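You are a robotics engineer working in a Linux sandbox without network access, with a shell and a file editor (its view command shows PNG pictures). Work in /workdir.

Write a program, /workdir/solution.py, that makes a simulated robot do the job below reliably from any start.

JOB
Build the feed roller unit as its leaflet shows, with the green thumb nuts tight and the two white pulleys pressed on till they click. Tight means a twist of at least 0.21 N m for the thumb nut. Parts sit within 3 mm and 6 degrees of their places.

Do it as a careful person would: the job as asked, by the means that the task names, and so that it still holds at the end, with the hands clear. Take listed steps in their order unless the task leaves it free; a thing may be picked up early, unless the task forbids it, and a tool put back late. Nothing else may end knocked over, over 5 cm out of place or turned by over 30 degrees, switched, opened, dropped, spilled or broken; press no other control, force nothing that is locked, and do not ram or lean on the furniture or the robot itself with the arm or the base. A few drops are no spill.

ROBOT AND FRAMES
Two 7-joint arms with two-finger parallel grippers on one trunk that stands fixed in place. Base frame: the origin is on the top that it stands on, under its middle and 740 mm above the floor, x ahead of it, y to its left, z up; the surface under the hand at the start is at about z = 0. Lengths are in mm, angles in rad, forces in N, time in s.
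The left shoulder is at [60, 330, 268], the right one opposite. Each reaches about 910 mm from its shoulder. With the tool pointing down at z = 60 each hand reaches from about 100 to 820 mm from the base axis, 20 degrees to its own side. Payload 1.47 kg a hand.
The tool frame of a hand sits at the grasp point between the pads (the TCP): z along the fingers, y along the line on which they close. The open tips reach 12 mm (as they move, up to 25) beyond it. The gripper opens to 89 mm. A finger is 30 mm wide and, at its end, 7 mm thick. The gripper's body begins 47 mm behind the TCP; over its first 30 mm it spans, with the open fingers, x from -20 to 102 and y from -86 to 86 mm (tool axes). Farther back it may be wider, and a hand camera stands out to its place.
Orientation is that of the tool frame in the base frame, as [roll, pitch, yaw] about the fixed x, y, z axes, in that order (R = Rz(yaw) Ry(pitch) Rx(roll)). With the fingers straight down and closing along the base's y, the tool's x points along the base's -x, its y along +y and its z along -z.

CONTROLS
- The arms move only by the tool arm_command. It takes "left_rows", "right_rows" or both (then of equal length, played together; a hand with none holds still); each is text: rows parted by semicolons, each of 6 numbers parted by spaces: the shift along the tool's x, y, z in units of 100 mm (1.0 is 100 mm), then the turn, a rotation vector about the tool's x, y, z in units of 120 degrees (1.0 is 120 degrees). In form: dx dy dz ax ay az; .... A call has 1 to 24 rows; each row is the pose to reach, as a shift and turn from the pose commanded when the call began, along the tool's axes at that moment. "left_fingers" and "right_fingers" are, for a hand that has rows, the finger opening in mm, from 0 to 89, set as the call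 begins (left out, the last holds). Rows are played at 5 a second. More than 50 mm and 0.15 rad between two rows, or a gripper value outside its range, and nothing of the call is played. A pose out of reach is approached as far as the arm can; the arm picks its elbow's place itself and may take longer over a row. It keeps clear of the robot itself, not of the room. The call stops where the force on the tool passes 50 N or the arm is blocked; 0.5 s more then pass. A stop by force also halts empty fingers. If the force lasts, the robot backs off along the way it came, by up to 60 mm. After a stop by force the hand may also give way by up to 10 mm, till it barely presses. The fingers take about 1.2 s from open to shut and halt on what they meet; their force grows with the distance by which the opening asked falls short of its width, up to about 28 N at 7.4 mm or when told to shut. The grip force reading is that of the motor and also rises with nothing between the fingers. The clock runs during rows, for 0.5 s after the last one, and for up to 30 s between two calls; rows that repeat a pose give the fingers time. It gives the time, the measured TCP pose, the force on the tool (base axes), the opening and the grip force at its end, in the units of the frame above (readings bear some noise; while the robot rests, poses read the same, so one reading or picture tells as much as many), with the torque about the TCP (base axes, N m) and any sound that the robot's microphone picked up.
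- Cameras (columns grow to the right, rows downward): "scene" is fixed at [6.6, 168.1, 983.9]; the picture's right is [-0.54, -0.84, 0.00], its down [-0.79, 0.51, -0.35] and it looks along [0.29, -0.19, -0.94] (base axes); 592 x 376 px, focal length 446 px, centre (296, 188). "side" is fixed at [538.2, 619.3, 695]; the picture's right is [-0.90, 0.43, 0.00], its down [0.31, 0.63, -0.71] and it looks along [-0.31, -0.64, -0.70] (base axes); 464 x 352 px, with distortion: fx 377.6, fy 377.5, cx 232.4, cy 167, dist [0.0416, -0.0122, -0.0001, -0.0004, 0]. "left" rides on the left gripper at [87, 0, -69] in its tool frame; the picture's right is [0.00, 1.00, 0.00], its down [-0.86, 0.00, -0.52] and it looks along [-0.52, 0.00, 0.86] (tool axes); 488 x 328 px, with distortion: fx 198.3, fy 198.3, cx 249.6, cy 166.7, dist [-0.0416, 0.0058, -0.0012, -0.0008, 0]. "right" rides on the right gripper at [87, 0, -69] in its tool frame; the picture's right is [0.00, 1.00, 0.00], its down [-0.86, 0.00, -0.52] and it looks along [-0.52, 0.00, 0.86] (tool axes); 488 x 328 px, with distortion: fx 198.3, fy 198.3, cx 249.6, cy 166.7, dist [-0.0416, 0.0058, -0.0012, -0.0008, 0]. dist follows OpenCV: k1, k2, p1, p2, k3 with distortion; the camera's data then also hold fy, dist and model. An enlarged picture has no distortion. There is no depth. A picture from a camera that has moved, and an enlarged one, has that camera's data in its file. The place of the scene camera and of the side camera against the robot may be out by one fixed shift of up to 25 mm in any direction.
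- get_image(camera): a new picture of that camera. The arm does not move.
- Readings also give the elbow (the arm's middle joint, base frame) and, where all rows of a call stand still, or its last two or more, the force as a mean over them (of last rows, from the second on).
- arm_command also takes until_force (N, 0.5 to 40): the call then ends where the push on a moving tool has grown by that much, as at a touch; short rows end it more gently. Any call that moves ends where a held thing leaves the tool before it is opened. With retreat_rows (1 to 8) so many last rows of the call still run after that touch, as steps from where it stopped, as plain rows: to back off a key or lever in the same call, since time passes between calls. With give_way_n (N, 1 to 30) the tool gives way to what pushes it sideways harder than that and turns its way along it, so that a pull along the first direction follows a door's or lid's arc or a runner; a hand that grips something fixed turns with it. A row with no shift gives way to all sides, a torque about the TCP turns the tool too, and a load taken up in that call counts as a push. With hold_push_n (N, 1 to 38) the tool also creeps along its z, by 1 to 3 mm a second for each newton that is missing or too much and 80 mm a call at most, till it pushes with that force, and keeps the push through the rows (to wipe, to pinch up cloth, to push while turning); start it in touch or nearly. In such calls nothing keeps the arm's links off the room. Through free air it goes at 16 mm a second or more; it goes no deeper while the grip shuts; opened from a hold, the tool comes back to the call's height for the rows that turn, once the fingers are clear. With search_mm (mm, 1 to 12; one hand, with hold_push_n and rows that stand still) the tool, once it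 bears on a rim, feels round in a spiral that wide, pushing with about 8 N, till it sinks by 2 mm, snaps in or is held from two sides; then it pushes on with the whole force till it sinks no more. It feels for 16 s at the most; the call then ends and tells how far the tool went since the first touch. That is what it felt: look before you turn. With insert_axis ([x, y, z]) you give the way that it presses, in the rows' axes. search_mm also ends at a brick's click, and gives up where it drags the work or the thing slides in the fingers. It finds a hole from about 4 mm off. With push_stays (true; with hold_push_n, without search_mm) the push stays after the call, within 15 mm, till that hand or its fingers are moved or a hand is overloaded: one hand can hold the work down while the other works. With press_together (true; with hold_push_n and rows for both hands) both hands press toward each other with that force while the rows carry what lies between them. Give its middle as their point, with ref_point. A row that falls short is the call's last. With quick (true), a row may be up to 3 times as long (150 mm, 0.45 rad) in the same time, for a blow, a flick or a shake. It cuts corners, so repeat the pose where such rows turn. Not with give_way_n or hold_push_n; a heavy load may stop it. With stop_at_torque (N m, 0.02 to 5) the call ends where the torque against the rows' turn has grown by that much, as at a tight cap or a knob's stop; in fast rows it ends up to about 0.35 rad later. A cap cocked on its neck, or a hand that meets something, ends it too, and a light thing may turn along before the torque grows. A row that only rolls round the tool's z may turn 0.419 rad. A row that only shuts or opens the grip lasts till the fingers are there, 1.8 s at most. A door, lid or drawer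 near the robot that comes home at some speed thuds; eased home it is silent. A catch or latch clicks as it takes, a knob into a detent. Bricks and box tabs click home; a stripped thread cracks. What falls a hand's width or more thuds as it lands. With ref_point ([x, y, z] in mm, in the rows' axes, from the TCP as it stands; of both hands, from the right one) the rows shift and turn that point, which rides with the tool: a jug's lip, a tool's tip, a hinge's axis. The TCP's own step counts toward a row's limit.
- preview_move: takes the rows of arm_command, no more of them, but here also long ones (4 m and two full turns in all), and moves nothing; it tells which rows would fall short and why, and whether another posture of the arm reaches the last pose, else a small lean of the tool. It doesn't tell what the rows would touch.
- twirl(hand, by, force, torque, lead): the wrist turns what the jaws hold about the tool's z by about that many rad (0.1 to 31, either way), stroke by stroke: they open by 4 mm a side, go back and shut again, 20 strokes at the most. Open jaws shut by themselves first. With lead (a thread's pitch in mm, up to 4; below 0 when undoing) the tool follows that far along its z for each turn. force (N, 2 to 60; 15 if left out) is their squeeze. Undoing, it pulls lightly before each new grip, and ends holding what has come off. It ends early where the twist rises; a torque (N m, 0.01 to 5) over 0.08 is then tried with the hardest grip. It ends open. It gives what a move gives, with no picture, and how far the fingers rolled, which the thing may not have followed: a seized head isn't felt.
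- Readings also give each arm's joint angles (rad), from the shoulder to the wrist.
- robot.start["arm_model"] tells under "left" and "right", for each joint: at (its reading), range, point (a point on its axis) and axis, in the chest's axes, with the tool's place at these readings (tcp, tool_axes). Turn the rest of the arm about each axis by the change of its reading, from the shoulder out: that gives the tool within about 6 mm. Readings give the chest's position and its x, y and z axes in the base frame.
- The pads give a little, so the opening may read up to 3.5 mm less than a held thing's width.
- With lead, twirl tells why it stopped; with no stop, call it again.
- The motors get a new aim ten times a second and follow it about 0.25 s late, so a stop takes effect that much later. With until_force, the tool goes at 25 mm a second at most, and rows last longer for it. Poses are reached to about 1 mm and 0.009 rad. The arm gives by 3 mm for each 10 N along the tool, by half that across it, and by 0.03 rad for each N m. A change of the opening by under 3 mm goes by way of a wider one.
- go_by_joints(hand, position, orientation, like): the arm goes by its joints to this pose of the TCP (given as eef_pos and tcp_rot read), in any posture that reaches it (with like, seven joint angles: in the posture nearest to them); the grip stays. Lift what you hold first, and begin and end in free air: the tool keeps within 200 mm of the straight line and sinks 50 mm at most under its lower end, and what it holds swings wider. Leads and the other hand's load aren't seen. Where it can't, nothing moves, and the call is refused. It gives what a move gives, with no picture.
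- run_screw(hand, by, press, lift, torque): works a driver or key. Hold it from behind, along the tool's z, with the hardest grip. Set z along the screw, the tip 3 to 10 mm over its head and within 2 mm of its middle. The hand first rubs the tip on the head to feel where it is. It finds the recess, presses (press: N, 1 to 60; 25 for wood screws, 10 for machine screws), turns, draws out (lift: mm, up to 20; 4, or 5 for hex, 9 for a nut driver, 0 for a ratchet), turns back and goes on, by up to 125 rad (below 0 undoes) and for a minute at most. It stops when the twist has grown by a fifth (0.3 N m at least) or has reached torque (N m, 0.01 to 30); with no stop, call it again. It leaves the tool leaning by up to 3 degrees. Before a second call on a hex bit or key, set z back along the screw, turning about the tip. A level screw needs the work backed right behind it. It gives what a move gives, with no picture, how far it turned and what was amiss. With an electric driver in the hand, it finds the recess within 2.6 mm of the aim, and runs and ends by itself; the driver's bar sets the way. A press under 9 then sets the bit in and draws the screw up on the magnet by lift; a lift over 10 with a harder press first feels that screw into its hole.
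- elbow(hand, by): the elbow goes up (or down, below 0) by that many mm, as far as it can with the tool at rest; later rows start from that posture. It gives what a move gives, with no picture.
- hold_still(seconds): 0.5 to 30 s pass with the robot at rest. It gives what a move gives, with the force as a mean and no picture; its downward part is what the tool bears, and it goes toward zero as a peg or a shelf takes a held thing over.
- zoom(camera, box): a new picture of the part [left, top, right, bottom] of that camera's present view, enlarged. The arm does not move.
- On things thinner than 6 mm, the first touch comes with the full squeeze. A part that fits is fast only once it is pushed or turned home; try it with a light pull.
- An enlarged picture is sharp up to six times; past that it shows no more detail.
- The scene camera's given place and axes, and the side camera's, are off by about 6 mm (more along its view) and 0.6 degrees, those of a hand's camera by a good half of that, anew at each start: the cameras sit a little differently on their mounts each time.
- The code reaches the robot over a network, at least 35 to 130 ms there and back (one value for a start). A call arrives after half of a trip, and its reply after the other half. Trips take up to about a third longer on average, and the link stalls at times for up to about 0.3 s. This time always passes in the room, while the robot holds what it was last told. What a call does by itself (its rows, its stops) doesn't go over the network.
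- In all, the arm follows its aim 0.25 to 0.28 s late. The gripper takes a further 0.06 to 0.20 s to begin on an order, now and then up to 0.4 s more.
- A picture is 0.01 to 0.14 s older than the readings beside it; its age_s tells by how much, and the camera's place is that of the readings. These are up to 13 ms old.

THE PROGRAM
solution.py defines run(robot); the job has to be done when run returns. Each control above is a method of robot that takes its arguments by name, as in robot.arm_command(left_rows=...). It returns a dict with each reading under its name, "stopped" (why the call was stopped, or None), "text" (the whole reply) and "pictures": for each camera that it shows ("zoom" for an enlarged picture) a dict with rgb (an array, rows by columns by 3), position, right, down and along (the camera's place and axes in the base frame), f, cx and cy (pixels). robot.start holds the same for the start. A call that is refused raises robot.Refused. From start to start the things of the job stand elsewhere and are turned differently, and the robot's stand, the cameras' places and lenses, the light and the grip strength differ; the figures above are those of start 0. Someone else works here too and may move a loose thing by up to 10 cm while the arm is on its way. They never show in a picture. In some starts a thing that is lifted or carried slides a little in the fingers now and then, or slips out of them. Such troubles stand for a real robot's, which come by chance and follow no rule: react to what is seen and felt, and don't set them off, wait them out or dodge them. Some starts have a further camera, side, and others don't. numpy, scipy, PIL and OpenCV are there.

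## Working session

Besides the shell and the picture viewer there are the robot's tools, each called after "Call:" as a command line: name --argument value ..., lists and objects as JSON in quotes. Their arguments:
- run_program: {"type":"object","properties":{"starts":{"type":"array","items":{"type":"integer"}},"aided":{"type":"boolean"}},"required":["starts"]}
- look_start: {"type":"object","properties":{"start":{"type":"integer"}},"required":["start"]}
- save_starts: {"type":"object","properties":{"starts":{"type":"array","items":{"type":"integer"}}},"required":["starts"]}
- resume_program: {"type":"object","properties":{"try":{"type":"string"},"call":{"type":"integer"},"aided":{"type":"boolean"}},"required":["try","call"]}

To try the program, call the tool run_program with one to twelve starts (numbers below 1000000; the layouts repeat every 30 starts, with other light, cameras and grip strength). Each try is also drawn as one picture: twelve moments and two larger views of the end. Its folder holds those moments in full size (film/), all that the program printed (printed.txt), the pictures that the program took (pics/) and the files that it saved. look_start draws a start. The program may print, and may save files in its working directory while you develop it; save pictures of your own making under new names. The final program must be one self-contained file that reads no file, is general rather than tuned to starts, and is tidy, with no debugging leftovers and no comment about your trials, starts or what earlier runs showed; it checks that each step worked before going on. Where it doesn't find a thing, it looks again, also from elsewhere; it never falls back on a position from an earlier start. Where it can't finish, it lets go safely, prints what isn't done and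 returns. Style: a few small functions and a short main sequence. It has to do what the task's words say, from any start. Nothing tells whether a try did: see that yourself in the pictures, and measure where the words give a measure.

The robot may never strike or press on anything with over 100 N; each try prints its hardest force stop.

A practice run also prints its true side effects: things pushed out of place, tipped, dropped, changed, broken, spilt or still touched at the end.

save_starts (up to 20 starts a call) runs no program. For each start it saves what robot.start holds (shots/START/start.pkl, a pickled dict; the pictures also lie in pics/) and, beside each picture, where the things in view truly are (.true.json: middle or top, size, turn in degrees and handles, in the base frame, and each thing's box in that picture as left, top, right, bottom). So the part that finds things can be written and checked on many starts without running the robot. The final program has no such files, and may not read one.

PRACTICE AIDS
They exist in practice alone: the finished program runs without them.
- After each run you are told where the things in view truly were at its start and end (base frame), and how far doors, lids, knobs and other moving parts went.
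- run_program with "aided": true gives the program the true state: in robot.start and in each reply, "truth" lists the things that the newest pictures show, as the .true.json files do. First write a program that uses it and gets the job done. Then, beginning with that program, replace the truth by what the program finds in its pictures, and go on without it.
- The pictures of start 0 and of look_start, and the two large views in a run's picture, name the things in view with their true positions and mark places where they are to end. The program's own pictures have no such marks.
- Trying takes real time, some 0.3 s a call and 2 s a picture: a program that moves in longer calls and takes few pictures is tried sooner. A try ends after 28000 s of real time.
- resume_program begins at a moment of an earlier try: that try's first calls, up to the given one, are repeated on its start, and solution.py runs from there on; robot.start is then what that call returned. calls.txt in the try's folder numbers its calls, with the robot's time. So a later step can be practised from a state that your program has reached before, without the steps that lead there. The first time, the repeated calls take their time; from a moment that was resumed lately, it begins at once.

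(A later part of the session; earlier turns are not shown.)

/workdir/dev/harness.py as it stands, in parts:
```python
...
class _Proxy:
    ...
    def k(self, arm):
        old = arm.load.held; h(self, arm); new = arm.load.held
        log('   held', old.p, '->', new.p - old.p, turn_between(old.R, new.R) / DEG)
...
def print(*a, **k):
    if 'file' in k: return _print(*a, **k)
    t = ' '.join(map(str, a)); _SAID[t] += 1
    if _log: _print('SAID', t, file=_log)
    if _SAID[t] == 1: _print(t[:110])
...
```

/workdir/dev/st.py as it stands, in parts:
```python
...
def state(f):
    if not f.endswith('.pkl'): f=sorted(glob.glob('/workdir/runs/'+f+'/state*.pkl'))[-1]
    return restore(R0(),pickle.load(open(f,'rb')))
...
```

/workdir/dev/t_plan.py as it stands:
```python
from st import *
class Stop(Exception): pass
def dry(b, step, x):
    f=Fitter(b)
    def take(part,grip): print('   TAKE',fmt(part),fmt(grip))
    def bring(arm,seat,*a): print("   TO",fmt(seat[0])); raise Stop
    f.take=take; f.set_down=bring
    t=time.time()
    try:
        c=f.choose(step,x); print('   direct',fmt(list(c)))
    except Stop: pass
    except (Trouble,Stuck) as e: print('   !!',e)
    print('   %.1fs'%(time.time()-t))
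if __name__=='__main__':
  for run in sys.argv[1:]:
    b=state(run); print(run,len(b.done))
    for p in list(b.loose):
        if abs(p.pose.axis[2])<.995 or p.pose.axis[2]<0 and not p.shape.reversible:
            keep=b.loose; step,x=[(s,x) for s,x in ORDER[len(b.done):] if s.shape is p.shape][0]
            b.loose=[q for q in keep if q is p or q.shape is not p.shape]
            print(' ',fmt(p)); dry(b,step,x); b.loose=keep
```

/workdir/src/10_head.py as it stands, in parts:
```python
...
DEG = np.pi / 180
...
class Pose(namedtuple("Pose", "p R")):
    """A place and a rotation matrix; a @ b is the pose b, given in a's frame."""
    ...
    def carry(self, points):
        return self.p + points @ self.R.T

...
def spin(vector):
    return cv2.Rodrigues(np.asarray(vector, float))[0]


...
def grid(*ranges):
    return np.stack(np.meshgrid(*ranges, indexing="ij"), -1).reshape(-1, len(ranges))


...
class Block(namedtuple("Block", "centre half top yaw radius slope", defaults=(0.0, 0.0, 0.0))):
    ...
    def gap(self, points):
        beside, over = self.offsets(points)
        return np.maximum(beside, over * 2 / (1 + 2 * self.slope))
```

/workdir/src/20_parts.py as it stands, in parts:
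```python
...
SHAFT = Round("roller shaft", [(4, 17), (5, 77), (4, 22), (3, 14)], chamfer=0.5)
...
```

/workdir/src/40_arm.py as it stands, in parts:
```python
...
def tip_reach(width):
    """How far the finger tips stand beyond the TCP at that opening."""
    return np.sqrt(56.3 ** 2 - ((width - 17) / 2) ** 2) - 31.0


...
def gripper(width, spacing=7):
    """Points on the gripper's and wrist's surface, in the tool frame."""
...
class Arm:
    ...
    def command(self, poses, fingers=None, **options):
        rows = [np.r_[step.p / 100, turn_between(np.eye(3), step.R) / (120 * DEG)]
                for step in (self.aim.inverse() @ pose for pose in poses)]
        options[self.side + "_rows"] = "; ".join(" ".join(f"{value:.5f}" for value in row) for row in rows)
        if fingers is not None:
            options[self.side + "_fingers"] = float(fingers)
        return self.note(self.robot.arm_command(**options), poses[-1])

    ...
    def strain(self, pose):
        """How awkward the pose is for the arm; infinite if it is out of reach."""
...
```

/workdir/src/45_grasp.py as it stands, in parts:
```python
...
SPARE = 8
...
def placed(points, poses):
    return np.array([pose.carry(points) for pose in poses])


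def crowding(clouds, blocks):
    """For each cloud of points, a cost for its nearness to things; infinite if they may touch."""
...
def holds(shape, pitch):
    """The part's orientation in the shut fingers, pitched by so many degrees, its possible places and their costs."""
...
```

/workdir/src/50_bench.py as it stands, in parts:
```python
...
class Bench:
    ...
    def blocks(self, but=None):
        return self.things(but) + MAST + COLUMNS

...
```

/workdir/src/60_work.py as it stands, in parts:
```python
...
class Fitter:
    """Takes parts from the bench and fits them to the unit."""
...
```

View /workdir/v/a.png

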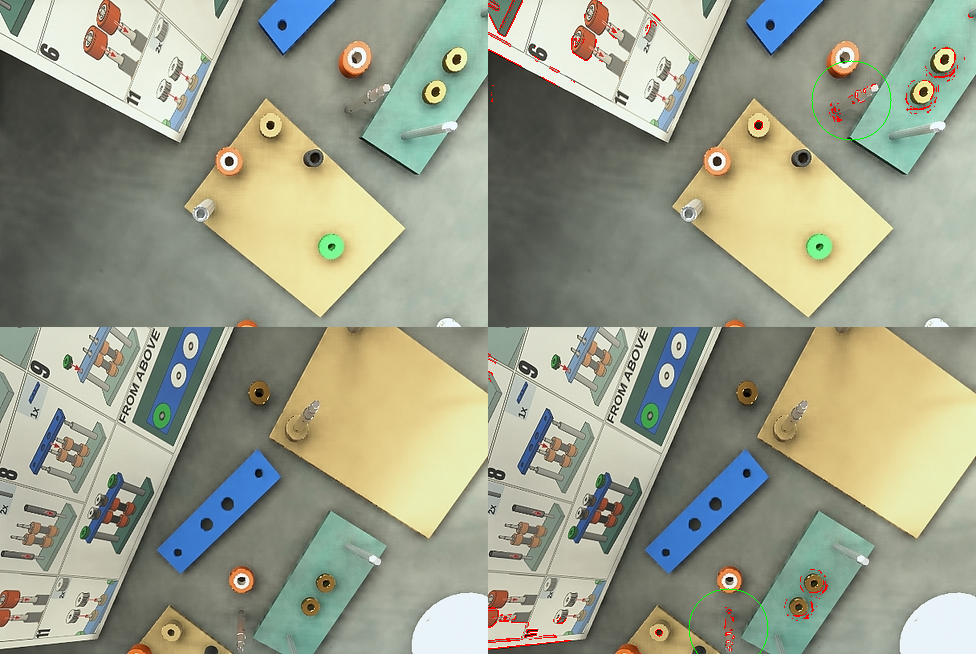

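```bash
cd /workdir/dev; cat > t_y.py <<'EOF'
from t_plan import *
b=state('023_start17'); f=Fitter(b); part=[p for p in b.loose if p.shape is SHAFT][0]; shape=SHAFT; blocks=b.blocks(part)
hand=gripper(shape.width + SPARE)
tips = grid([-15, -5, 5, 15], np.outer([-1, 1], (shape.width + SPARE) / 2 + np.array([0, 7])).ravel(), [tip_reach(shape.width)])
for pitch in (-60,60,75):
  held, places, costs = holds(shape, pitch); print(pitch,len(places))
  for roll in shape.rolls:
    R = part.pose.R @ spin(Z * roll) @ held.T
    if R[2, 2] > -0.4 or abs(R[2, 1]) > 0.12: continue
    c = costs + crowding(part.pose.p + (tips - places[:, None]) @ R.T, blocks); place=places[c.argmin()]
    tool = Pose(part.pose.p - R @ place, R)
    print('  ',round(roll/DEG),R[2].round(2),np.isfinite(c).sum(),c.min().round(2),place,tool.carry(hand)[:,2].min().round(1),crowding(placed(hand,[tool]),blocks),[round(a.strain(tool),1) for a in b.arms], [(np.round(k.centre[:2]),round(k.top),k.gap(tool.carry(hand)).min().round(1)) for k in blocks if k.gap(tool.carry(hand)).min()<2])
EOF
python3 t_y.py | cut -c1-220
```

```text
-60 528
   0 [-0.5   0.   -0.87] 0 inf [-34.72   0.    35.69] -3.4 [inf] [0.0, inf] [(array([292., 608.]), 8, np.float64(0.0))]
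60 528
   180 [ 0.5  -0.   -0.87] 0 inf [-9.28  0.   23.69] 8.0 [inf] [np.float64(0.8), inf] [(array([292., 608.]), 8, np.float64(0.0))]
75 518
   180 [ 0.25 -0.   -0.97] 12 5.78 [12.42  0.   29.59] 9.4 [3.08] [np.float64(0.8), inf] []
```

```bash
cd /workdir && f(){ sed 's/ ax\[[^]]*\]//g; s/  */ /g; s/T \[[^]]*\]//; s/F \[[^]]*\]//; s/\[ /[/g; s/ \]/]/g; s/<<run.*> ->/->/; s/arm_command //; s/{.*the arm can.//' | cut -c1-${1:-200}; }; grep -B16 -m1 '#296 ' runs/023_start16/log.txt | grep -v zoom | f 190; echo; grep -B26 -m1 'SAID.*cannot bring' runs/023_start17/log.txt | grep -v zoom | f 190; grep -E '^SAID|>> (restage|put_back)' runs/023_start17/log.txt | head -20
```

```text
 #284 left_rows=2:[45.13 0. 19.08 0. 13.08 0.] -> t536 p [139.2, 468.5, 213.9]   w 22.0 27.8 
 #285 left_rows=2:[-13.37 0. 18.4 0. 0. 0.] -> t537 p [138.9, 468.7, 192.0]   w 22.0 27.6 
 #288 left_rows=1:[12.77 0. -17.58 0. 0. 0.] -> t538 p [138.8, 468.8, 214.3]   w 22.0 28.2 
 #289 left_rows=2:[-39.64 0. -28.8 -0. -13.08 0.] -> t539 p [114.2, 511.0, 213.9]   w 22.0 27.9 
 #290 go_by_joints hand=left position=[287.56 443.67 228.78] orientation=[3.14 0. 0.] -> t542 p [287.7, 444.0, 229.2]   w 22.0 28.2 
 base plate [263.1 410.3 6.6] t0/0 s0.72 shift 0.1
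 fits inspect bush [263.8 394.4 14.4] t0/97 s0.21
 #293 go_by_joints hand=left position=[263.36 391.72 213.08] orientation=[-3.14 -0. -0.52] -> t547 p [263.2, 391.4, 212.6]   w 22.0 27.9 
 #294 left_rows=2:[-0.04 0. 20.41 0. 0. 0.] -> t548 p [262.8, 391.5, 192.6]   w 22.0 28.1 
 fits in_hand [bush [262.5 393. 165.8] t0/130 s0.85 | bush [262.5 393. 165.8] t0/130 s0.85]
 held [-1.16 -1.23 26.81] -> [0.01 0.13 0.] [0. -0.1 0.]
 #296 until_force=8 left_rows=7:[-0.3 -0.1 134. -0. 0.1 -0.] -> t554 p [263.9, 392.7, 76.9]   w 22.0 27.9 stopped in row 7: F passed its limit at 50 N (the readings are from after the stop);

 #727 go_by_joints hand=left position=[298.21 434.44 228.68] orientation=[3.14 0. -0.52] -> t1316 p [298.3, 434.5, 228.7]   w 21.2 22.4 
 base plate [262.4 408.9 7.] t0/0 s0.67 shift 0.3
 #730 go_by_joints hand=left position=[257.27 379.33 243.68] orientation=[-3.14 0. -2.36] -> t1320 p [257.5, 379.5, 243.3]   w 21.2 22.2 
 #733 go_by_joints hand=left position=[287.12 370.65 247.96] orientation=[3.14 0.21 -0.52] -> t1323 p [287.0, 370.6, 247.5]   w 21.2 22.1 
 base plate [262.4 409. 7.] t0/0 s0.67 shift 0.2
 #736 go_by_joints hand=left position=[113.68 510.06 215.2] orientation=[3.14 -0.4 -1.05] -> t1329 p [113.3, 510.2, 215.0]   w 21.2 21.9 
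 #737 left_rows=2:[45.13 0. 19.08 0. 13.08 0.] -> t1330 p [137.4, 467.1, 217.5]   w 21.2 21.8 
 #738 left_rows=2:[-13.9 0. 19.14 0. 0. 0.] -> t1331 p [137.4, 467.4, 193.3]   w 21.2 21.8 
 #741 left_rows=1:[12.62 0. -17.37 0. 0. 0.] -> t1332 p [137.8, 467.3, 213.5]   w 21.2 22.2 
 #742 left_rows=2:[-39.64 0. -28.8 -0. -13.08 0.] -> t1333 p [113.5, 510.1, 213.5]   w 21.2 22.5 
 #743 go_by_joints hand=left position=[289.87 463.83 228.68] orientation=[3.14 0. -0.26] -> t1336 p [290.7, 463.9, 228.9]   w 21.2 21.4 
 base plate [262.3 409. 7.] t0/0 s0.67 shift 0.2
 fits inspect bush [260.6 392.2 19.3] t0/53 s0.24
!! fit the left arm cannot bring the bronze bush to its place
SAID the left arm cannot bring the bronze bush to its place
SAID the bronze bush slipped out of the fingers
SAID the bronze bush is not on the unit
SAID the bronze bush slipped out of the fingers
SAID the bronze bush is not on the unit
>> restage bush [113.5 525.4   9.2] t0/-152 s0.84
SAID the left arm cannot bring the bronze bush to its place
>> put_back left
SAID the left arm cannot bring the bronze bush to its place
>> put_back left
SAID the left arm cannot bring the bronze bush to its place
>> put_back left
SAID DROP roller shaft over [261.9 425.8 272.8]
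SAID the roller shaft slipped out of the fingers
SAID DROP roller shaft way [311.6 335.4 284.7]
SAID the roller shaft slipped out of the fingers
SAID the roller shaft is not on the unit
>> restage shaft [327.5 263.1  12.6] t90/-81 s0.53
>> restage shaft [280.7 649.   12.2] t90/140 s0.55
>> restage shaft [280.3 649.   12.2] t90/80 s0.52
SAID RuntimeError: time cap
```

```bash
cd /workdir; ls; wc -l src/*; cat src/10_head* src/20_parts*
```

```text
__pycache__
dev
mont.py
pics
rb.sh
runs
shots
solution.py
src
start0
v
xb.sh
  134 src/10_head.py
  111 src/20_parts.py
  192 src/30_vision.py
  152 src/35_find.py
  161 src/40_arm.py
   92 src/45_grasp.py
  310 src/50_bench.py
  330 src/60_work.py
   12 src/70_main.py
 1494 total
"""Builds the feed roller unit.

Both hand cameras are calibrated on the base plate and survey the bench. Each
part is then measured from close by, stood upright if need be, carried over,
measured again in the fingers, fitted by touch and checked where it sits.
Lengths are in mm, angles in rad, forces in N.
"""
from collections import Counter, namedtuple
from contextlib import suppress
from functools import lru_cache
from itertools import product

import cv2
import numpy as np
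from scipy.optimize import least_squares
from scipy.spatial.transform import Rotation

X, Y, Z = np.eye(3)
DEG = np.pi / 180
LEVEL = X + Y
FLIP = np.diag([1.0, -1.0, -1.0])
WRIST = 247.0


# ---------------------------------------------------------------- geometry

class Pose(namedtuple("Pose", "p R")):
    """A place and a rotation matrix; a @ b is the pose b, given in a's frame."""

    def __matmul__(self, other):
        return Pose(self.p + self.R @ other.p, self.R @ other.R)

    def inverse(self):
        return Pose(-self.R.T @ self.p, self.R.T)

    def moved(self, shift):
        return Pose(self.p + shift, self.R)

    def carry(self, points):
        return self.p + points @ self.R.T

    @property
    def axis(self):
        return self.R[:, 2]


def unit(v):
    return v / (np.linalg.norm(v, axis=-1, keepdims=True) + 1e-12)


def apart(a, b):
    """The level distance between places."""
    return np.linalg.norm((a - b) * LEVEL, axis=-1)


def spin(vector):
    return cv2.Rodrigues(np.asarray(vector, float))[0]


def turn_between(start, end):
    """The rotation vector, in base axes, that takes one orientation to another."""
    return Rotation.from_matrix(end @ start.T).as_rotvec()


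def heading(angle):
    return np.array([np.cos(angle), np.sin(angle), 0.0])


def bearing(v):
    return np.arctan2(v[1], v[0])


def wrap(angle):
    return (angle + np.pi) % (2 * np.pi) - np.pi


def tilt_of(axis):
    return np.arccos(np.clip(axis[2], -1, 1))


def leaning(azimuth, tilt):
    """The orientation whose z leans by tilt toward azimuth."""
    return spin(Z * azimuth) @ spin(Y * tilt)


def pointing_down(yaw, pitch=0.0):
    """The tool's orientation with its camera side toward yaw, raised by pitch."""
    return leaning(yaw, -pitch) @ FLIP


def more_upright(pose, most):
    """The tool's pose, turned about the wrist till it leans by no more than most, at the same height."""
    R = spin(unit(np.cross(Z, pose.axis)) * max(0, tilt_of(-pose.axis) - most)) @ pose.R
    return Pose(pose.p + WRIST * (R[:, 2] - pose.axis) * LEVEL, R)


def spread(reach, step):
    return np.arange(-(reach // step), reach // step + 1) * step


def grid(*ranges):
    return np.stack(np.meshgrid(*ranges, indexing="ij"), -1).reshape(-1, len(ranges))


def circle(radius, centre, count):
    """Points of a level circle, each followed by its tangent."""
    angle = (np.arange(count) + 0.5) * 2 * np.pi / count
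    c, s, zero = np.cos(angle), np.sin(angle), np.zeros(count)
    return np.c_[centre + radius * np.c_[c, s, zero], -s, c, zero]


def segment(start, end, count):
    """Points of a straight edge, each followed by its tangent."""
    start, end = np.asarray(start, float), np.asarray(end, float)
    share = (np.arange(count)[:, None] + 0.5) / count
    return np.c_[start + share * (end - start), np.tile(unit(end - start), (count, 1))]


class Block(namedtuple("Block", "centre half top yaw radius slope", defaults=(0.0, 0.0, 0.0))):
    """An obstacle: a rounded rectangle on the bench, with a top that may rise along its x."""

    def offsets(self, points):
        """How far points lie beside the block, and how far over its top."""
        dx, dy = points[..., 0] - self.centre[0], points[..., 1] - self.centre[1]
        c, s = np.cos(self.yaw), np.sin(self.yaw)
        x, y = c * dx + s * dy, c * dy - s * dx
        beside = np.hypot((np.abs(x) - self.half[0]).clip(0), (np.abs(y) - self.half[1]).clip(0)) - self.radius
        return beside, points[..., 2] - self.top - self.slope * (x + self.half[0]).clip(0, 2 * self.half[0])

    def gap(self, points):
        beside, over = self.offsets(points)
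        return np.maximum(beside, over * 2 / (1 + 2 * self.slope))


# ------------------------------------------------------------------- parts

class Round:
    """A turned part: cylinders (radius, length) from foot to top, about its middle."""

    rolls = np.arange(0, 360, 12) * DEG

    def __init__(self, name, steps, bore=0.0, hub=0.0, chamfer=0.7, reversible=False):
        self.name, self.bore, self.reversible = name, bore, reversible
        self.length = sum(length for _, length in steps)
        self.radius = max(radius for radius, _ in steps)
        levels = np.cumsum([0] + [length for _, length in steps]) - self.length / 2
        self.steps = np.c_[[radius for radius, _ in steps], levels[:-1], levels[1:]]
        rims = [(r, z, inward) for r, low, high in self.steps for z, inward in ((low, chamfer), (high, -chamfer))]
        rims += [(r, side * self.length / 2, -side * inward) for r, inward in ((bore, chamfer), (hub, 0)) if r
                 for side in (-1, 1)]
        self.rims = np.vstack([np.c_[circle(r, Z * z, count), np.full(count, inward)]
                               for r, z, inward in rims for count in [int(14 + 1.6 * r)]])
        self.width, self.long = 2 * self.radius, self.length > 50
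        low, high = self.waist = self.steps[self.steps[:, 0].argmax(), 1:]
        self.skin = np.vstack([circle(0.85 * self.radius, Z * z, 16)[:, :3] for z in np.linspace(low + 1, high - 1, 4)])
        self.corners = grid([-self.radius, self.radius], [-self.radius, self.radius], [-self.length / 2, self.length / 2])

    def outline(self, eye):
        """The rims and flanks seen from eye, as points and tangents in the part's frame."""
        foreshortening = np.linalg.norm(np.cross(self.rims[:, 3:6], unit(eye)), axis=1)
        edges = [self.rims[np.arange(len(self.rims)) * 0.618 % 1 < foreshortening]]
        for (radius, low, high), side in product(self.steps, (-1, 1)):
            foot = radius * heading(bearing(eye) + side * np.arccos(radius / max(np.hypot(*eye[:2]), radius)))
            count = min(int((high - low) * np.hypot(*unit(eye)[:2]) / 2.2), 16)
            edges.append(np.c_[segment(foot + Z * low, foot + Z * high, count), np.zeros(count)])
        edges = np.vstack(edges)
        edges = edges[~self.hides(edges[:, :3], eye)]
        return edges[:, :3] + edges[:, 6:] * Z, edges[:, 3:6]

    def hides(self, points, eye):
        ray, hidden = eye - points, np.zeros(len(points), bool)
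        nearest = -(points[:, :2] * ray[:, :2]).sum(1) / (ray[:, :2] ** 2).sum(1)
        for radius, low, high in self.steps:
            first, last = np.sort((np.array([low + 0.1, high - 0.1]) - points[:, 2:]) / (ray[:, 2:] + 1e-9)).clip(0, 1).T
            passing = points[:, :2] + nearest.clip(first, last)[:, None] * ray[:, :2]
            hidden |= (last > first) & (np.hypot(*passing.T) < radius - 0.1)
        return hidden

    def depth(self, R):
        """How far the part reaches below its middle when turned by R."""
        rise = R[2, 2]
        return (self.steps[:, :1] * np.sqrt(max(1 - rise ** 2, 0)) - self.steps[:, 1:] * rise).max()

    def block(self, pose):
        half = (np.hypot(*pose.axis[:2]) * self.length / 2, 0)
        return Block(pose.p, half, pose.p[2] + self.depth(-pose.R), bearing(pose.axis), self.radius)


class Plate:
    """A flat bar with holes (place along x, radius), about its middle."""

    rolls, reversible, long = (0.0, np.pi), True, False

    def __init__(self, name, size, holes=()):
        self.name, self.size = name, np.array(size, float)
        self.width, self.length, self.waist = size[1], size[2], (-size[2] / 2, size[2] / 2)
        self.corners = self.size / 2 * grid([-1, 1], [-1, 1], [-1, 1])
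        rim = self.corners[[1, 5, 7, 3]]
        self.edges = np.vstack([segment(rim[k - 1], rim[k], 16 + 14 * (k % 2)) for k in range(4)]
                               + [circle(r, X * x + Z * (size[2] / 2 - 0.7), 20) for x, r in holes])

    def outline(self, eye):
        return self.edges[:, :3], self.edges[:, 3:]

    def depth(self, R):
        return np.abs(R[2]) @ self.size / 2

    def block(self, pose):
        return Block(pose.p, self.size / 2, pose.p[2] + self.depth(pose.R), bearing(pose.R[:, 0]))


SHAFT_X, STUD_X, STUD_TOP, UNIT_TOP = 17.0, 66.0, 127.0, 122.0
BASE = Plate("base plate", (180, 80, 16), [(-SHAFT_X, 7.15), (SHAFT_X, 7.15)])
TOP = Plate("top plate", (164, 40, 10), [(-STUD_X, 4.4), (-SHAFT_X, 7.15), (SHAFT_X, 7.15), (STUD_X, 4.4)])
PAD = Plate("pad", (225, 150, 8))
RACK = Plate("pin rack", (84, 84, 15))
BUSH = Round("bronze bush", [(7, 9.5), (11, 9)], bore=4.15)
SHAFT = Round("roller shaft", [(4, 17), (5, 77), (4, 22), (3, 14)], chamfer=0.5)
ROLLER = Round("feed roller", [(15, 22)], bore=5.2, hub=9.5, chamfer=1.0, reversible=True)
SLEEVE = Round("short sleeve", [(9, 30)], bore=5.2, reversible=True)
PILLAR = Round("long pillar", [(8, 88)], bore=4.3, reversible=True)
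NUT = Round("thumb nut", [(9, 6), (14.8, 10)], bore=4.1, chamfer=0.6)
PULLEY = Round("pulley", [(13, 14)], bore=3.0, chamfer=0.2, reversible=True)

# The leaflet's steps: the part, its places along the base plate, the height of its middle
# over the base plate's top when it is home, and the height at which its foot first engages.
Step = namedtuple("Step", "shape places middle mouth")
ON_SHAFTS, ON_STUDS = (SHAFT_X, -SHAFT_X), (STUD_X, -STUD_X)
STEPS = [Step(BUSH, ON_SHAFTS, -0.25, 0), Step(SHAFT, ON_SHAFTS, 57, 9), Step(ROLLER, ON_SHAFTS, 20, 122),
         Step(SLEEVE, ON_SHAFTS, 46, 122), Step(ROLLER, ON_SHAFTS, 72, 122), Step(PILLAR, ON_STUDS, 44, 111),
         Step(TOP, (0.0,), 93, 111), Step(NUT, ON_STUDS, 106, 111), Step(BUSH, ON_SHAFTS, 97.75, 122),
         Step(PULLEY, ON_SHAFTS, 115, 122)]
ORDER = [(step, x) for step in STEPS for x in step.places]
KIT = Counter(step.shape for step, _ in ORDER)

# What the robot reports when a part has come fast.
FAST = {NUT: "torque asked for", PULLEY: "snap"}

# Lowest and highest tint against the bench (log red/green, log green/blue), and log brightness against the surround.
TINTS = {BASE: ((-0.7, -0.15), (-0.17, 0.17)), TOP: ((-2, -2), (-0.2, -0.18)), PAD: ((-0.05, 0.1), (0.45, 0.8)),
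         BUSH: ((-0.05, 0.1), (0.6, 1.6)), ROLLER: ((0.25, 0.1), (2, 2)), SLEEVE: ((-0.2, -0.3), (0.25, 0.25)),
         NUT: ((-3, 0.1), (-0.25, 2)), PULLEY: ((-0.15, -0.15), (0.2, 0.2)),
         PILLAR: ((-0.2, -0.3), (0.3, 0.45)), SHAFT: ((-0.2, -0.3), (0.35, 0.6))}
TINTS[RACK] = TINTS[PAD]
SHADES = {SLEEVE: (-9, -0.25), PULLEY: (0, 9)}
```

```bash
cd /workdir; cat src/30_vision*
```

```text
# ------------------------------------------------------------------ vision

def edge_tensor(image):
    """The colour gradient's products xx, xy and yy at each pixel."""
    image = cv2.GaussianBlur(image, (0, 0), 0.7)
    gx, gy = (cv2.Sobel(image, cv2.CV_32F, *order) / 8 for order in ((1, 0), (0, 1)))
    return np.dstack([(gx * gx).sum(2), (gx * gy).sum(2), (gy * gy).sum(2)])


def ridges(tensor):
    """A vector at each pixel: about 1 long on any clear edge, at twice the angle of its normal."""
    xx, xy, yy = np.moveaxis(tensor, 2, 0)
    return np.dstack([xx - yy, 2 * xy]) / (cv2.dilate(xx + yy, np.ones((3, 3))) + 0.05)[..., None]


def camera_pose(picture):
    return Pose(np.array(picture["position"]), np.array([picture[name] for name in ("right", "down", "along")]).T)


class View:
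    """An enlarged picture with its camera's place and the edges that it shows."""

    def __init__(self, picture, distance, error, grey):
        self.rgb, self.f, self.grey = picture["rgb"], picture["f"], grey
        self.centre = np.array([picture["cx"], picture["cy"]]) - 0.5
        self.told = camera_pose(picture)
        self.correct(error)
        image = np.sqrt(self.rgb.astype(np.float32))
        self.tensor = edge_tensor(image)
        self.scale = min(1.0, distance / self.f / 0.7)
        self.field = ridges(edge_tensor(cv2.resize(image, None, fx=self.scale, fy=self.scale,
                                                   interpolation=cv2.INTER_AREA)))

    def correct(self, error):
        self.eye, self.axes = self.told @ Pose(error[:3], spin(error[3:]))

    def project(self, points):
        local = (points - self.eye) @ self.axes
        return self.centre + self.f * local[..., :2] / local[..., 2:]

    def on_plane(self, pixels, height):
        pixels = np.asarray(pixels, float)
        rays = np.insert((pixels - self.centre) / self.f, 2, 1.0, axis=-1) @ self.axes.T
        return self.eye + rays * (height - self.eye[2]) / rays[..., 2:]

    def shows(self, points, margin=2):
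        pixels = self.project(points)
        return ((pixels > margin) & (pixels < np.array(self.rgb.shape[1::-1]) - 1 - margin)).all(-1)

    def sample(self, image, points):
        pixels = self.project(points).astype(np.float32)
        return cv2.remap(image, pixels[..., 0], pixels[..., 1], cv2.INTER_CUBIC)

    def trace(self, shape, pose):
        """A shape's visible edge points, the way across each in space, and its normal in the picture."""
        points, tangents = shape.outline(pose.R.T @ (self.eye - pose.p))
        points, tangents = pose.carry(points), tangents @ pose.R.T
        along = unit(self.project(points + 0.1 * tangents) - self.project(points))
        return points, unit(np.cross(points - self.eye, tangents)), along[:, 1] - 1j * along[:, 0]

    def forget(self, earlier, spared):
        """Blanks the edges that earlier views show too, other than in the spared area."""
        points = self.on_plane(grid(*map(np.arange, self.rgb.shape[:2]))[:, ::-1], 10.0).reshape(self.rgb.shape)
        before = np.zeros(self.rgb.shape[:2], np.float32)
        for view in sorted(earlier, key=lambda view: -apart(view.eye, self.eye)):
            before = np.where(view.shows(points), view.sample(view.tensor[..., ::2].sum(2), points), before)
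        new = cv2.dilate(before, np.ones((7, 7))) < 0.2 * self.tensor[..., ::2].sum(2)
        self.field *= cv2.resize(np.float32(new | (spared.offsets(points)[0] <= 0)), self.field.shape[1::-1])[..., None]

    def agreement(self, shape, pose, shifts):
        """For each shift of the shape, how much of its outline lies on edges (0 to 1)."""
        points, _, normal = self.trace(shape, pose)
        pixels = ((self.project(points) + 0.5) * self.scale).astype(int)
        steps = np.rint((self.project(pose.p + shifts) - self.project(pose.p)) * self.scale).astype(int)
        inner, outer = pixels - pixels.min(0), steps - steps.min(0)
        size = inner.max(0) + outer.max(0) + 1
        if size.max() > 1500:
            return np.zeros(len(shifts))
        template = np.zeros((inner[:, 1].max() + 1, inner[:, 0].max() + 1, 2), np.float32)
        np.add.at(template, (inner[:, 1], inner[:, 0]), np.c_[(normal ** 2).real, (normal ** 2).imag] / len(points))
        window = cv2.warpAffine(self.field, np.c_[np.eye(2), -pixels.min(0) - steps.min(0)], size.tolist(),
                                flags=cv2.INTER_NEAREST)
        return cv2.matchTemplate(window, template, cv2.TM_CCORR)[outer[:, 1], outer[:, 0]]

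    def nearest_edges(self, shape, pose, reach):
        """Outline points, the way across each, how far along it the picture's edge lies, and a weight."""
        points, across, normal = self.trace(shape, pose)
        offsets = np.linspace(-reach, reach, 25)
        tensor = self.sample(self.tensor, points[:, None] + offsets[:, None] * across[:, None])
        weights = np.c_[normal.real ** 2, 2 * normal.real * normal.imag, normal.imag ** 2]
        strength = np.sqrt(np.einsum("pok,pk->po", tensor, weights).clip(0))
        peaks = np.zeros_like(strength)
        peaks[:, 1:-1] = strength[:, 1:-1] * (strength[:, 1:-1] >= np.maximum(strength[:, :-2], strength[:, 2:]))
        best = (np.sqrt(peaks) * np.exp(-(offsets / reach) ** 2)).argmax(1)
        weight = np.minimum(peaks[np.arange(len(points)), best] / 0.25, 1) * self.shows(points)
        return points, across, offsets[best], weight

    def colour(self, points):
        """The colour at a grid of points, balanced so that the bench is grey and glare white."""
        return np.clip(self.sample(self.rgb, points) / self.grey, 0, 255 / self.grey.max())

    def tint(self, points):
        red, green, blue = np.moveaxis(np.log(self.colour(points) + 4), -1, 0)
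        return np.stack([red - green, green - blue, (red + green + blue) / 3], -1)

    def likeness(self, shape, pose):
        """How well the colours at that pose suit the part (0 to 1)."""
        if isinstance(shape, Plate):
            face = grid(spread(shape.size[0] / 2, 9), spread(shape.size[1] / 2, 9), [shape.length / 2])
            return min(1.0, 2 * suits(self.tint(pose.carry(face)[None]), shape).mean())
        tint = self.tint(pose.carry(shape.skin)[None])[0]
        around = np.median(self.tint(circle(shape.radius + 9, pose.p, 24)[None, :, :3])[0, :, 2])
        low, high = SHADES.get(shape, (-9, 9))
        return min(1.0, 2 * np.mean(suits(tint, shape) & (low < tint[:, 2] - around) & (tint[:, 2] - around < high)))


def suits(tint, shape):
    low, high = TINTS[shape]
    return ((tint[..., :2] > low) & (tint[..., :2] < high)).all(-1)


def bench_colour(views):
    """The prevailing colour in a camera's pictures."""
    pixels = np.vstack([view.rgb[::8, ::8].reshape(-1, 3) for view in views]) + 4.0
    return np.median(pixels / pixels[:, 1:2], axis=0)


Fit = namedtuple("Fit", "shape pose score")


def scan(views, shape, poses, shifts):
    """Each pose at its best shift, the best first."""
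    fits = []
    for pose in poses:
        scores = np.mean([view.agreement(shape, pose, shifts) for view in views], axis=0)
        fits.append(Fit(shape, pose.moved(shifts[scores.argmax()]), scores.max()))
    return sorted(fits, key=lambda fit: -fit.score)


def refine(views, shape, pose, give, axes=np.eye(3), reaches=(2.0, 1.5, 1.0, 0.8, 0.6, 0.6)):
    """Draws the outline onto the edges; give is how far it may shift along and turn about the axes."""
    freedom, total = np.kron(np.eye(2), axes) * give, np.zeros(6)
    for reach in reaches:
        found = [view.nearest_edges(shape, pose, reach) for view in views]
        points, across, offset, weight = (np.concatenate(column) for column in zip(*found))
        slope, step = np.c_[across, np.cross(points - pose.p, across)] @ freedom, np.zeros(6)
        for _ in range(4):
            weighted = slope.T * weight / (1 + ((offset - slope @ step) / (0.35 * reach)) ** 2)
            step = np.linalg.solve(weighted @ slope + np.eye(6), weighted @ offset - total)
        total, twist = total + step, freedom @ step
        pose = Pose(pose.p + twist[:3], spin(twist[3:]) @ pose.R)
    return Fit(shape, pose, np.mean(weight * np.exp(-((offset - slope @ step) / 0.35) ** 2)))


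def resting(shape, place, support, tilts, turns):
    """Poses of a part on a support at that height, at each tilt and so many azimuths."""
    poses = []
    for tilt in tilts:
        half = shape.reversible and tilt == 90
        for k in range(1 if tilt % 180 == 0 else turns // 2 if half else turns):
            R = leaning(2 * np.pi * k / turns, tilt * DEG)
            poses.append(Pose(np.array([place[0], place[1], support + shape.depth(R)]), R))
    return poses


def calibrate(views, base):
    """The camera's error on its mount and the base plate's fit, from several views of the plate."""
    sightings = []
    for view in views:
        rough = scan([view], BASE, [base], grid(spread(14, 1.0), spread(14, 1.0), [0.0]))[0].pose
        seen = refine([view], BASE, rough, (5, 5, 5, 0.02, 0.02, 0.05), reaches=(3, 3, 2, 1.5, 1, 1)).pose
        points, across, offset, weight = view.nearest_edges(BASE, seen, 0.8)
        pixels = view.project(points + offset[:, None] * across)
        sightings.append((seen.inverse().carry(points), pixels, unit(view.project(points + across) - pixels), weight))

    def placed(x):
        return Pose(base.p + x[6:9], spin(Z * x[9]) @ base.R)

    def misfit(x):
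        gaps = [x[:6] / (30, 30, 30, 0.1, 0.1, 0.1)]
        for view, (points, pixels, normal, weight) in zip(views, sightings):
            view.correct(x[:6])
            gaps.append(((view.project(placed(x).carry(points)) - pixels) * normal).sum(1) * weight)
        return np.concatenate(gaps)

    x = np.zeros(10)
    for scale in (3.0, 0.5):
        x = least_squares(misfit, x, loss="cauchy", f_scale=scale, x_scale="jac").x
    for view in views:
        view.correct(x[:6])
    return x[:6], refine(views, BASE, placed(x), np.zeros(6), reaches=(0.8,))
```

```bash
cd /workdir; cat src/35_find*
```

```text
# ------------------------------------------------------------ finding things

def ground_map(height):
    """The bench as a grid of points 2 mm apart at that height; x runs down the rows."""
    x, y = np.meshgrid(np.arange(-150, 760, 2.0), np.arange(-1000, 1100, 2.0), indexing="ij")
    return np.dstack([x, y, np.full_like(x, height)])


def peaks(image, floor, size):
    """The pixels (column, row) that pass the floor and top their surroundings."""
    tops = (image > floor) & (image == cv2.dilate(image, np.ones((size, size))))
    return cv2.connectedComponentsWithStats(cv2.dilate(tops.astype(np.uint8), np.ones((5, 5))))[3][1:]


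def overhead(views, height):
    """The survey pictures pieced together, as if seen from far above."""
    points = ground_map(height)
    rgb, least = np.zeros(points.shape, np.float32), np.full(points.shape[:2], 0.99)
    for view in views:
        offside = np.abs(2 * view.project(points) / view.rgb.shape[1::-1] - 1).max(-1)
        rgb[offside < least] = view.colour(points)[offside < least]
        least = np.minimum(least, offside)
    picture = dict(rgb=rgb, f=5e4, cx=0.5, cy=0.5, position=points[0, 0] + 1e5 * Z, right=Y, down=X, along=-Z)
    return View(picture, 1e5, np.zeros(6), np.ones(3))


def plates(views, shape, near=None):
    """Where plates of that outline and colour lie, the likeliest first."""
    view, points, (length, width, _) = overhead(views, shape.length), ground_map(shape.length), shape.size
    coloured = suits(view.tint(points), shape) & (near is None or apart(points, near) < 450)
    share = cv2.GaussianBlur(coloured.astype(np.float32), (0, 0), width / 6)
    shifts, fits = grid(spread(length / 3, 2), spread(length / 3, 2), [0]), []
    for place in view.on_plane(peaks(share, 0.3, 41), shape.length):
        poses = [Pose(place * (1, 1, 0.5), spin(Z * yaw)) for yaw in np.arange(0, np.pi, 7 / length)]
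        for _, pose, score in scan([view], shape, poses, shifts)[:3]:
            fits.append(Fit(shape, pose, score * view.likeness(shape, pose)))
    return [fit for fit in distinct(fits, 140) if fit.score > 0.3]


def leaflets(views):
    """The sloping leaflets as blocks, each told by the long white margin at its foot."""
    points = ground_map(0.0)
    found = np.zeros(points.shape[:2], np.uint8)
    for view in views:
        tint = view.tint(points).astype(np.float32)
        light = cv2.blur(tint[..., 2], (5, 1))
        white = view.shows(points) & (np.abs(tint[..., :2]) < 0.18).all(-1)
        found |= white & np.roll(white, 3, 0) & (light > np.roll(light, 3, 0) + 0.22)
    found = cv2.morphologyEx(found, cv2.MORPH_OPEN, np.ones((1, 15)))
    found = cv2.morphologyEx(found, cv2.MORPH_CLOSE, np.ones((3, 25)))
    blocks = []
    _, _, boxes, middles = cv2.connectedComponentsWithStats(found)
    for (column, _, width, _, _), (_, row) in zip(boxes[1:], middles[1:]):
        foot = points[int(row), column + width // 2] - 4 * X
        if foot[0] > 300 and width > 150 and all(block.gap(foot) > 0 for block in blocks):
            blocks.append(Block(foot + 95 * X, (95, width + 2), 0.0, slope=1.45))
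    return blocks


def salience(view):
    """How much each pixel stands out from nearly all that lies a small part's size away."""
    image = np.sqrt(cv2.medianBlur(view.rgb, 11).astype(np.float32))
    around = [cv2.warpAffine(image, np.c_[np.eye(2), shift], image.shape[1::-1], borderMode=cv2.BORDER_REPLICATE)
              for shift in circle(24 * view.f / view.eye[2], 0, 16)[:, :2]]
    return cv2.GaussianBlur(np.sort(np.linalg.norm(around - image, axis=-1), axis=0)[2], (0, 0), 6)


def in_the_open(view, pixel, solids):
    """Whether the view shows the bench, and none of the solids, at that pixel."""
    ray = view.on_plane(pixel, np.arange(6.0, 260, 4)[:, None])
    return all(block.gap(ray).min() > 2 for block in solids)


def sightings(view, shapes, solids):
    """The standing parts and the short lying ones that a survey picture seems to show."""
    striking, fits = salience(view), []
    for pixel, shape in product([pixel for pixel in peaks(striking, 1.0, 15) if in_the_open(view, pixel, solids)], shapes):
        strength = min(1, cv2.getRectSubPix(striking, (1, 1), pixel).item() / 2.5)
        kinds = [((0,) if shape.reversible or shape.long else (0, 180), 13), ((90,), 5)]
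        for tilts, reach in kinds[:2 - shape.long]:
            shifts = grid(spread(reach, 0.8), spread(reach, 0.8), [0.0])
            if suits(view.tint(view.on_plane(pixel, 10.0) + shifts[None]), shape).mean() > 0.1:
                poses = [pose.moved(view.on_plane(pixel, spot[2]) - spot)
                         for pose in resting(shape, (0, 0), PAD.length / 2, tilts, 24)
                         for spot in pose.carry(Z * spread(shape.length / 2, 22)[:, None])]
                _, pose, score = scan([view], shape, poses, shifts)[0]
                fits.append(Fit(shape, pose, score * strength * view.likeness(shape, pose)))
    return fits


def rods(view, shapes, solids):
    """The long parts that seem to lie along the straight edges in a survey picture."""
    edges = np.uint8((np.linalg.norm(view.field, axis=2) > 0.6) & (view.tensor[..., ::2].sum(2) > 0.25))
    lines, fits = cv2.HoughLinesP(edges, 1, DEG, 35, minLineLength=40, maxLineGap=8), []
    for ends in () if lines is None else lines.reshape(-1, 2, 2):
        if in_the_open(view, ends.mean(0), solids):
            start, end = view.on_plane(ends, 12.0)
            for shape in shapes:
                poses = [Pose((start + end) / 2, leaning(bearing(end - start) + turn + flip, 90 * DEG))
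                         for turn in spread(0.07, 0.02) for flip in (0, np.pi)]
                shifts = grid([0.0], spread(10, 1.0), spread(50, 1.0)) @ poses[0].R.T
                fits.append(scan([view], shape, poses, shifts)[0])
    return fits


def settle(views, shape, pose, give):
    """The fit nearest to a rough pose, which may turn by about give."""
    for reach in (4, 1.6):
        pose = scan(views, shape, [pose], grid(*[spread(reach, reach / 4)] * 3))[0].pose
    for _ in range(2):
        _, pose, score = refine(views, shape, pose, (2, 2, 2, give, give, give))
    sunk = max(0, shape.depth(pose.R) - pose.p[2] - 3)
    likeness = max(view.likeness(shape, pose) for view in views)
    return Fit(shape, pose, score * (0.8 + 0.2 * likeness) - give / 5 - sunk / 20)


def identify(views, shape, hint, toppled):
    """Fits of the part to close views of a hint: standing on either end, or else toppled."""
    shifts, give = grid(spread(16, 0.8), spread(16, 0.8), spread(4, 1.3)), 0.12 if toppled else 0.01
    if not toppled:
        ends = (0,) if shape.reversible else (0, 180)
        kinds = [[pose for support in (1, 9, 17) for pose in resting(shape, hint.p, support, ends, 1)]]
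    elif shape.long:
        kinds = [[Pose(hint.p + along * hint.axis + Z * lift, leaning(bearing(hint.axis) + turn + flip, tilt))
                  for turn, tilt, along, lift in product(spread(0.1, 0.033), np.pi / 2 + spread(0.4, 0.1), (-15, 15), (-2, 8, 18))]
                 for flip in (0, np.pi)[:2 - shape.reversible]] if abs(hint.axis[2]) < 0.5 else []
    elif max(suits(view.tint(hint.p + shifts[None, ::7]), shape).mean() for view in views) > 0.05:
        slants = (15, 30, 45, 65) + (() if shape.reversible else (115, 150, 165))
        kinds = [[pose for support in (1, 9, 17) for pose in resting(shape, hint.p, support, tilts, turns)]
                 for tilts, turns in (((90,), 60), (slants, 24))]
    else:
        kinds = []
    return [settle(views, shape, fit.pose, give) for poses in kinds for fit in scan(views, shape, poses, shifts)[:12]]


def identify_plate(views, shape, hint):
    shifts = grid(spread(16, 0.8), spread(16, 0.8), np.arange(-1, 12, 1.5))
    poses = [Pose(hint.p, spin(Z * turn) @ hint.R) for turn in spread(0.1, 0.015)]
    return [settle(views, shape, fit.pose, 0.05) for fit in scan(views, shape, poses, shifts)[:5]]


def best(fits):
    return max(fits, key=lambda fit: fit.score, default=Fit(None, None, 0.0))


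def distinct(fits, distance=15.0):
    """The best fit at each place, the best first."""
    kept = []
    for fit in sorted(fits, key=lambda fit: -fit.score):
        if all(apart(fit.pose.p, other.pose.p) > distance for other in kept):
            kept.append(fit)
    return kept
```

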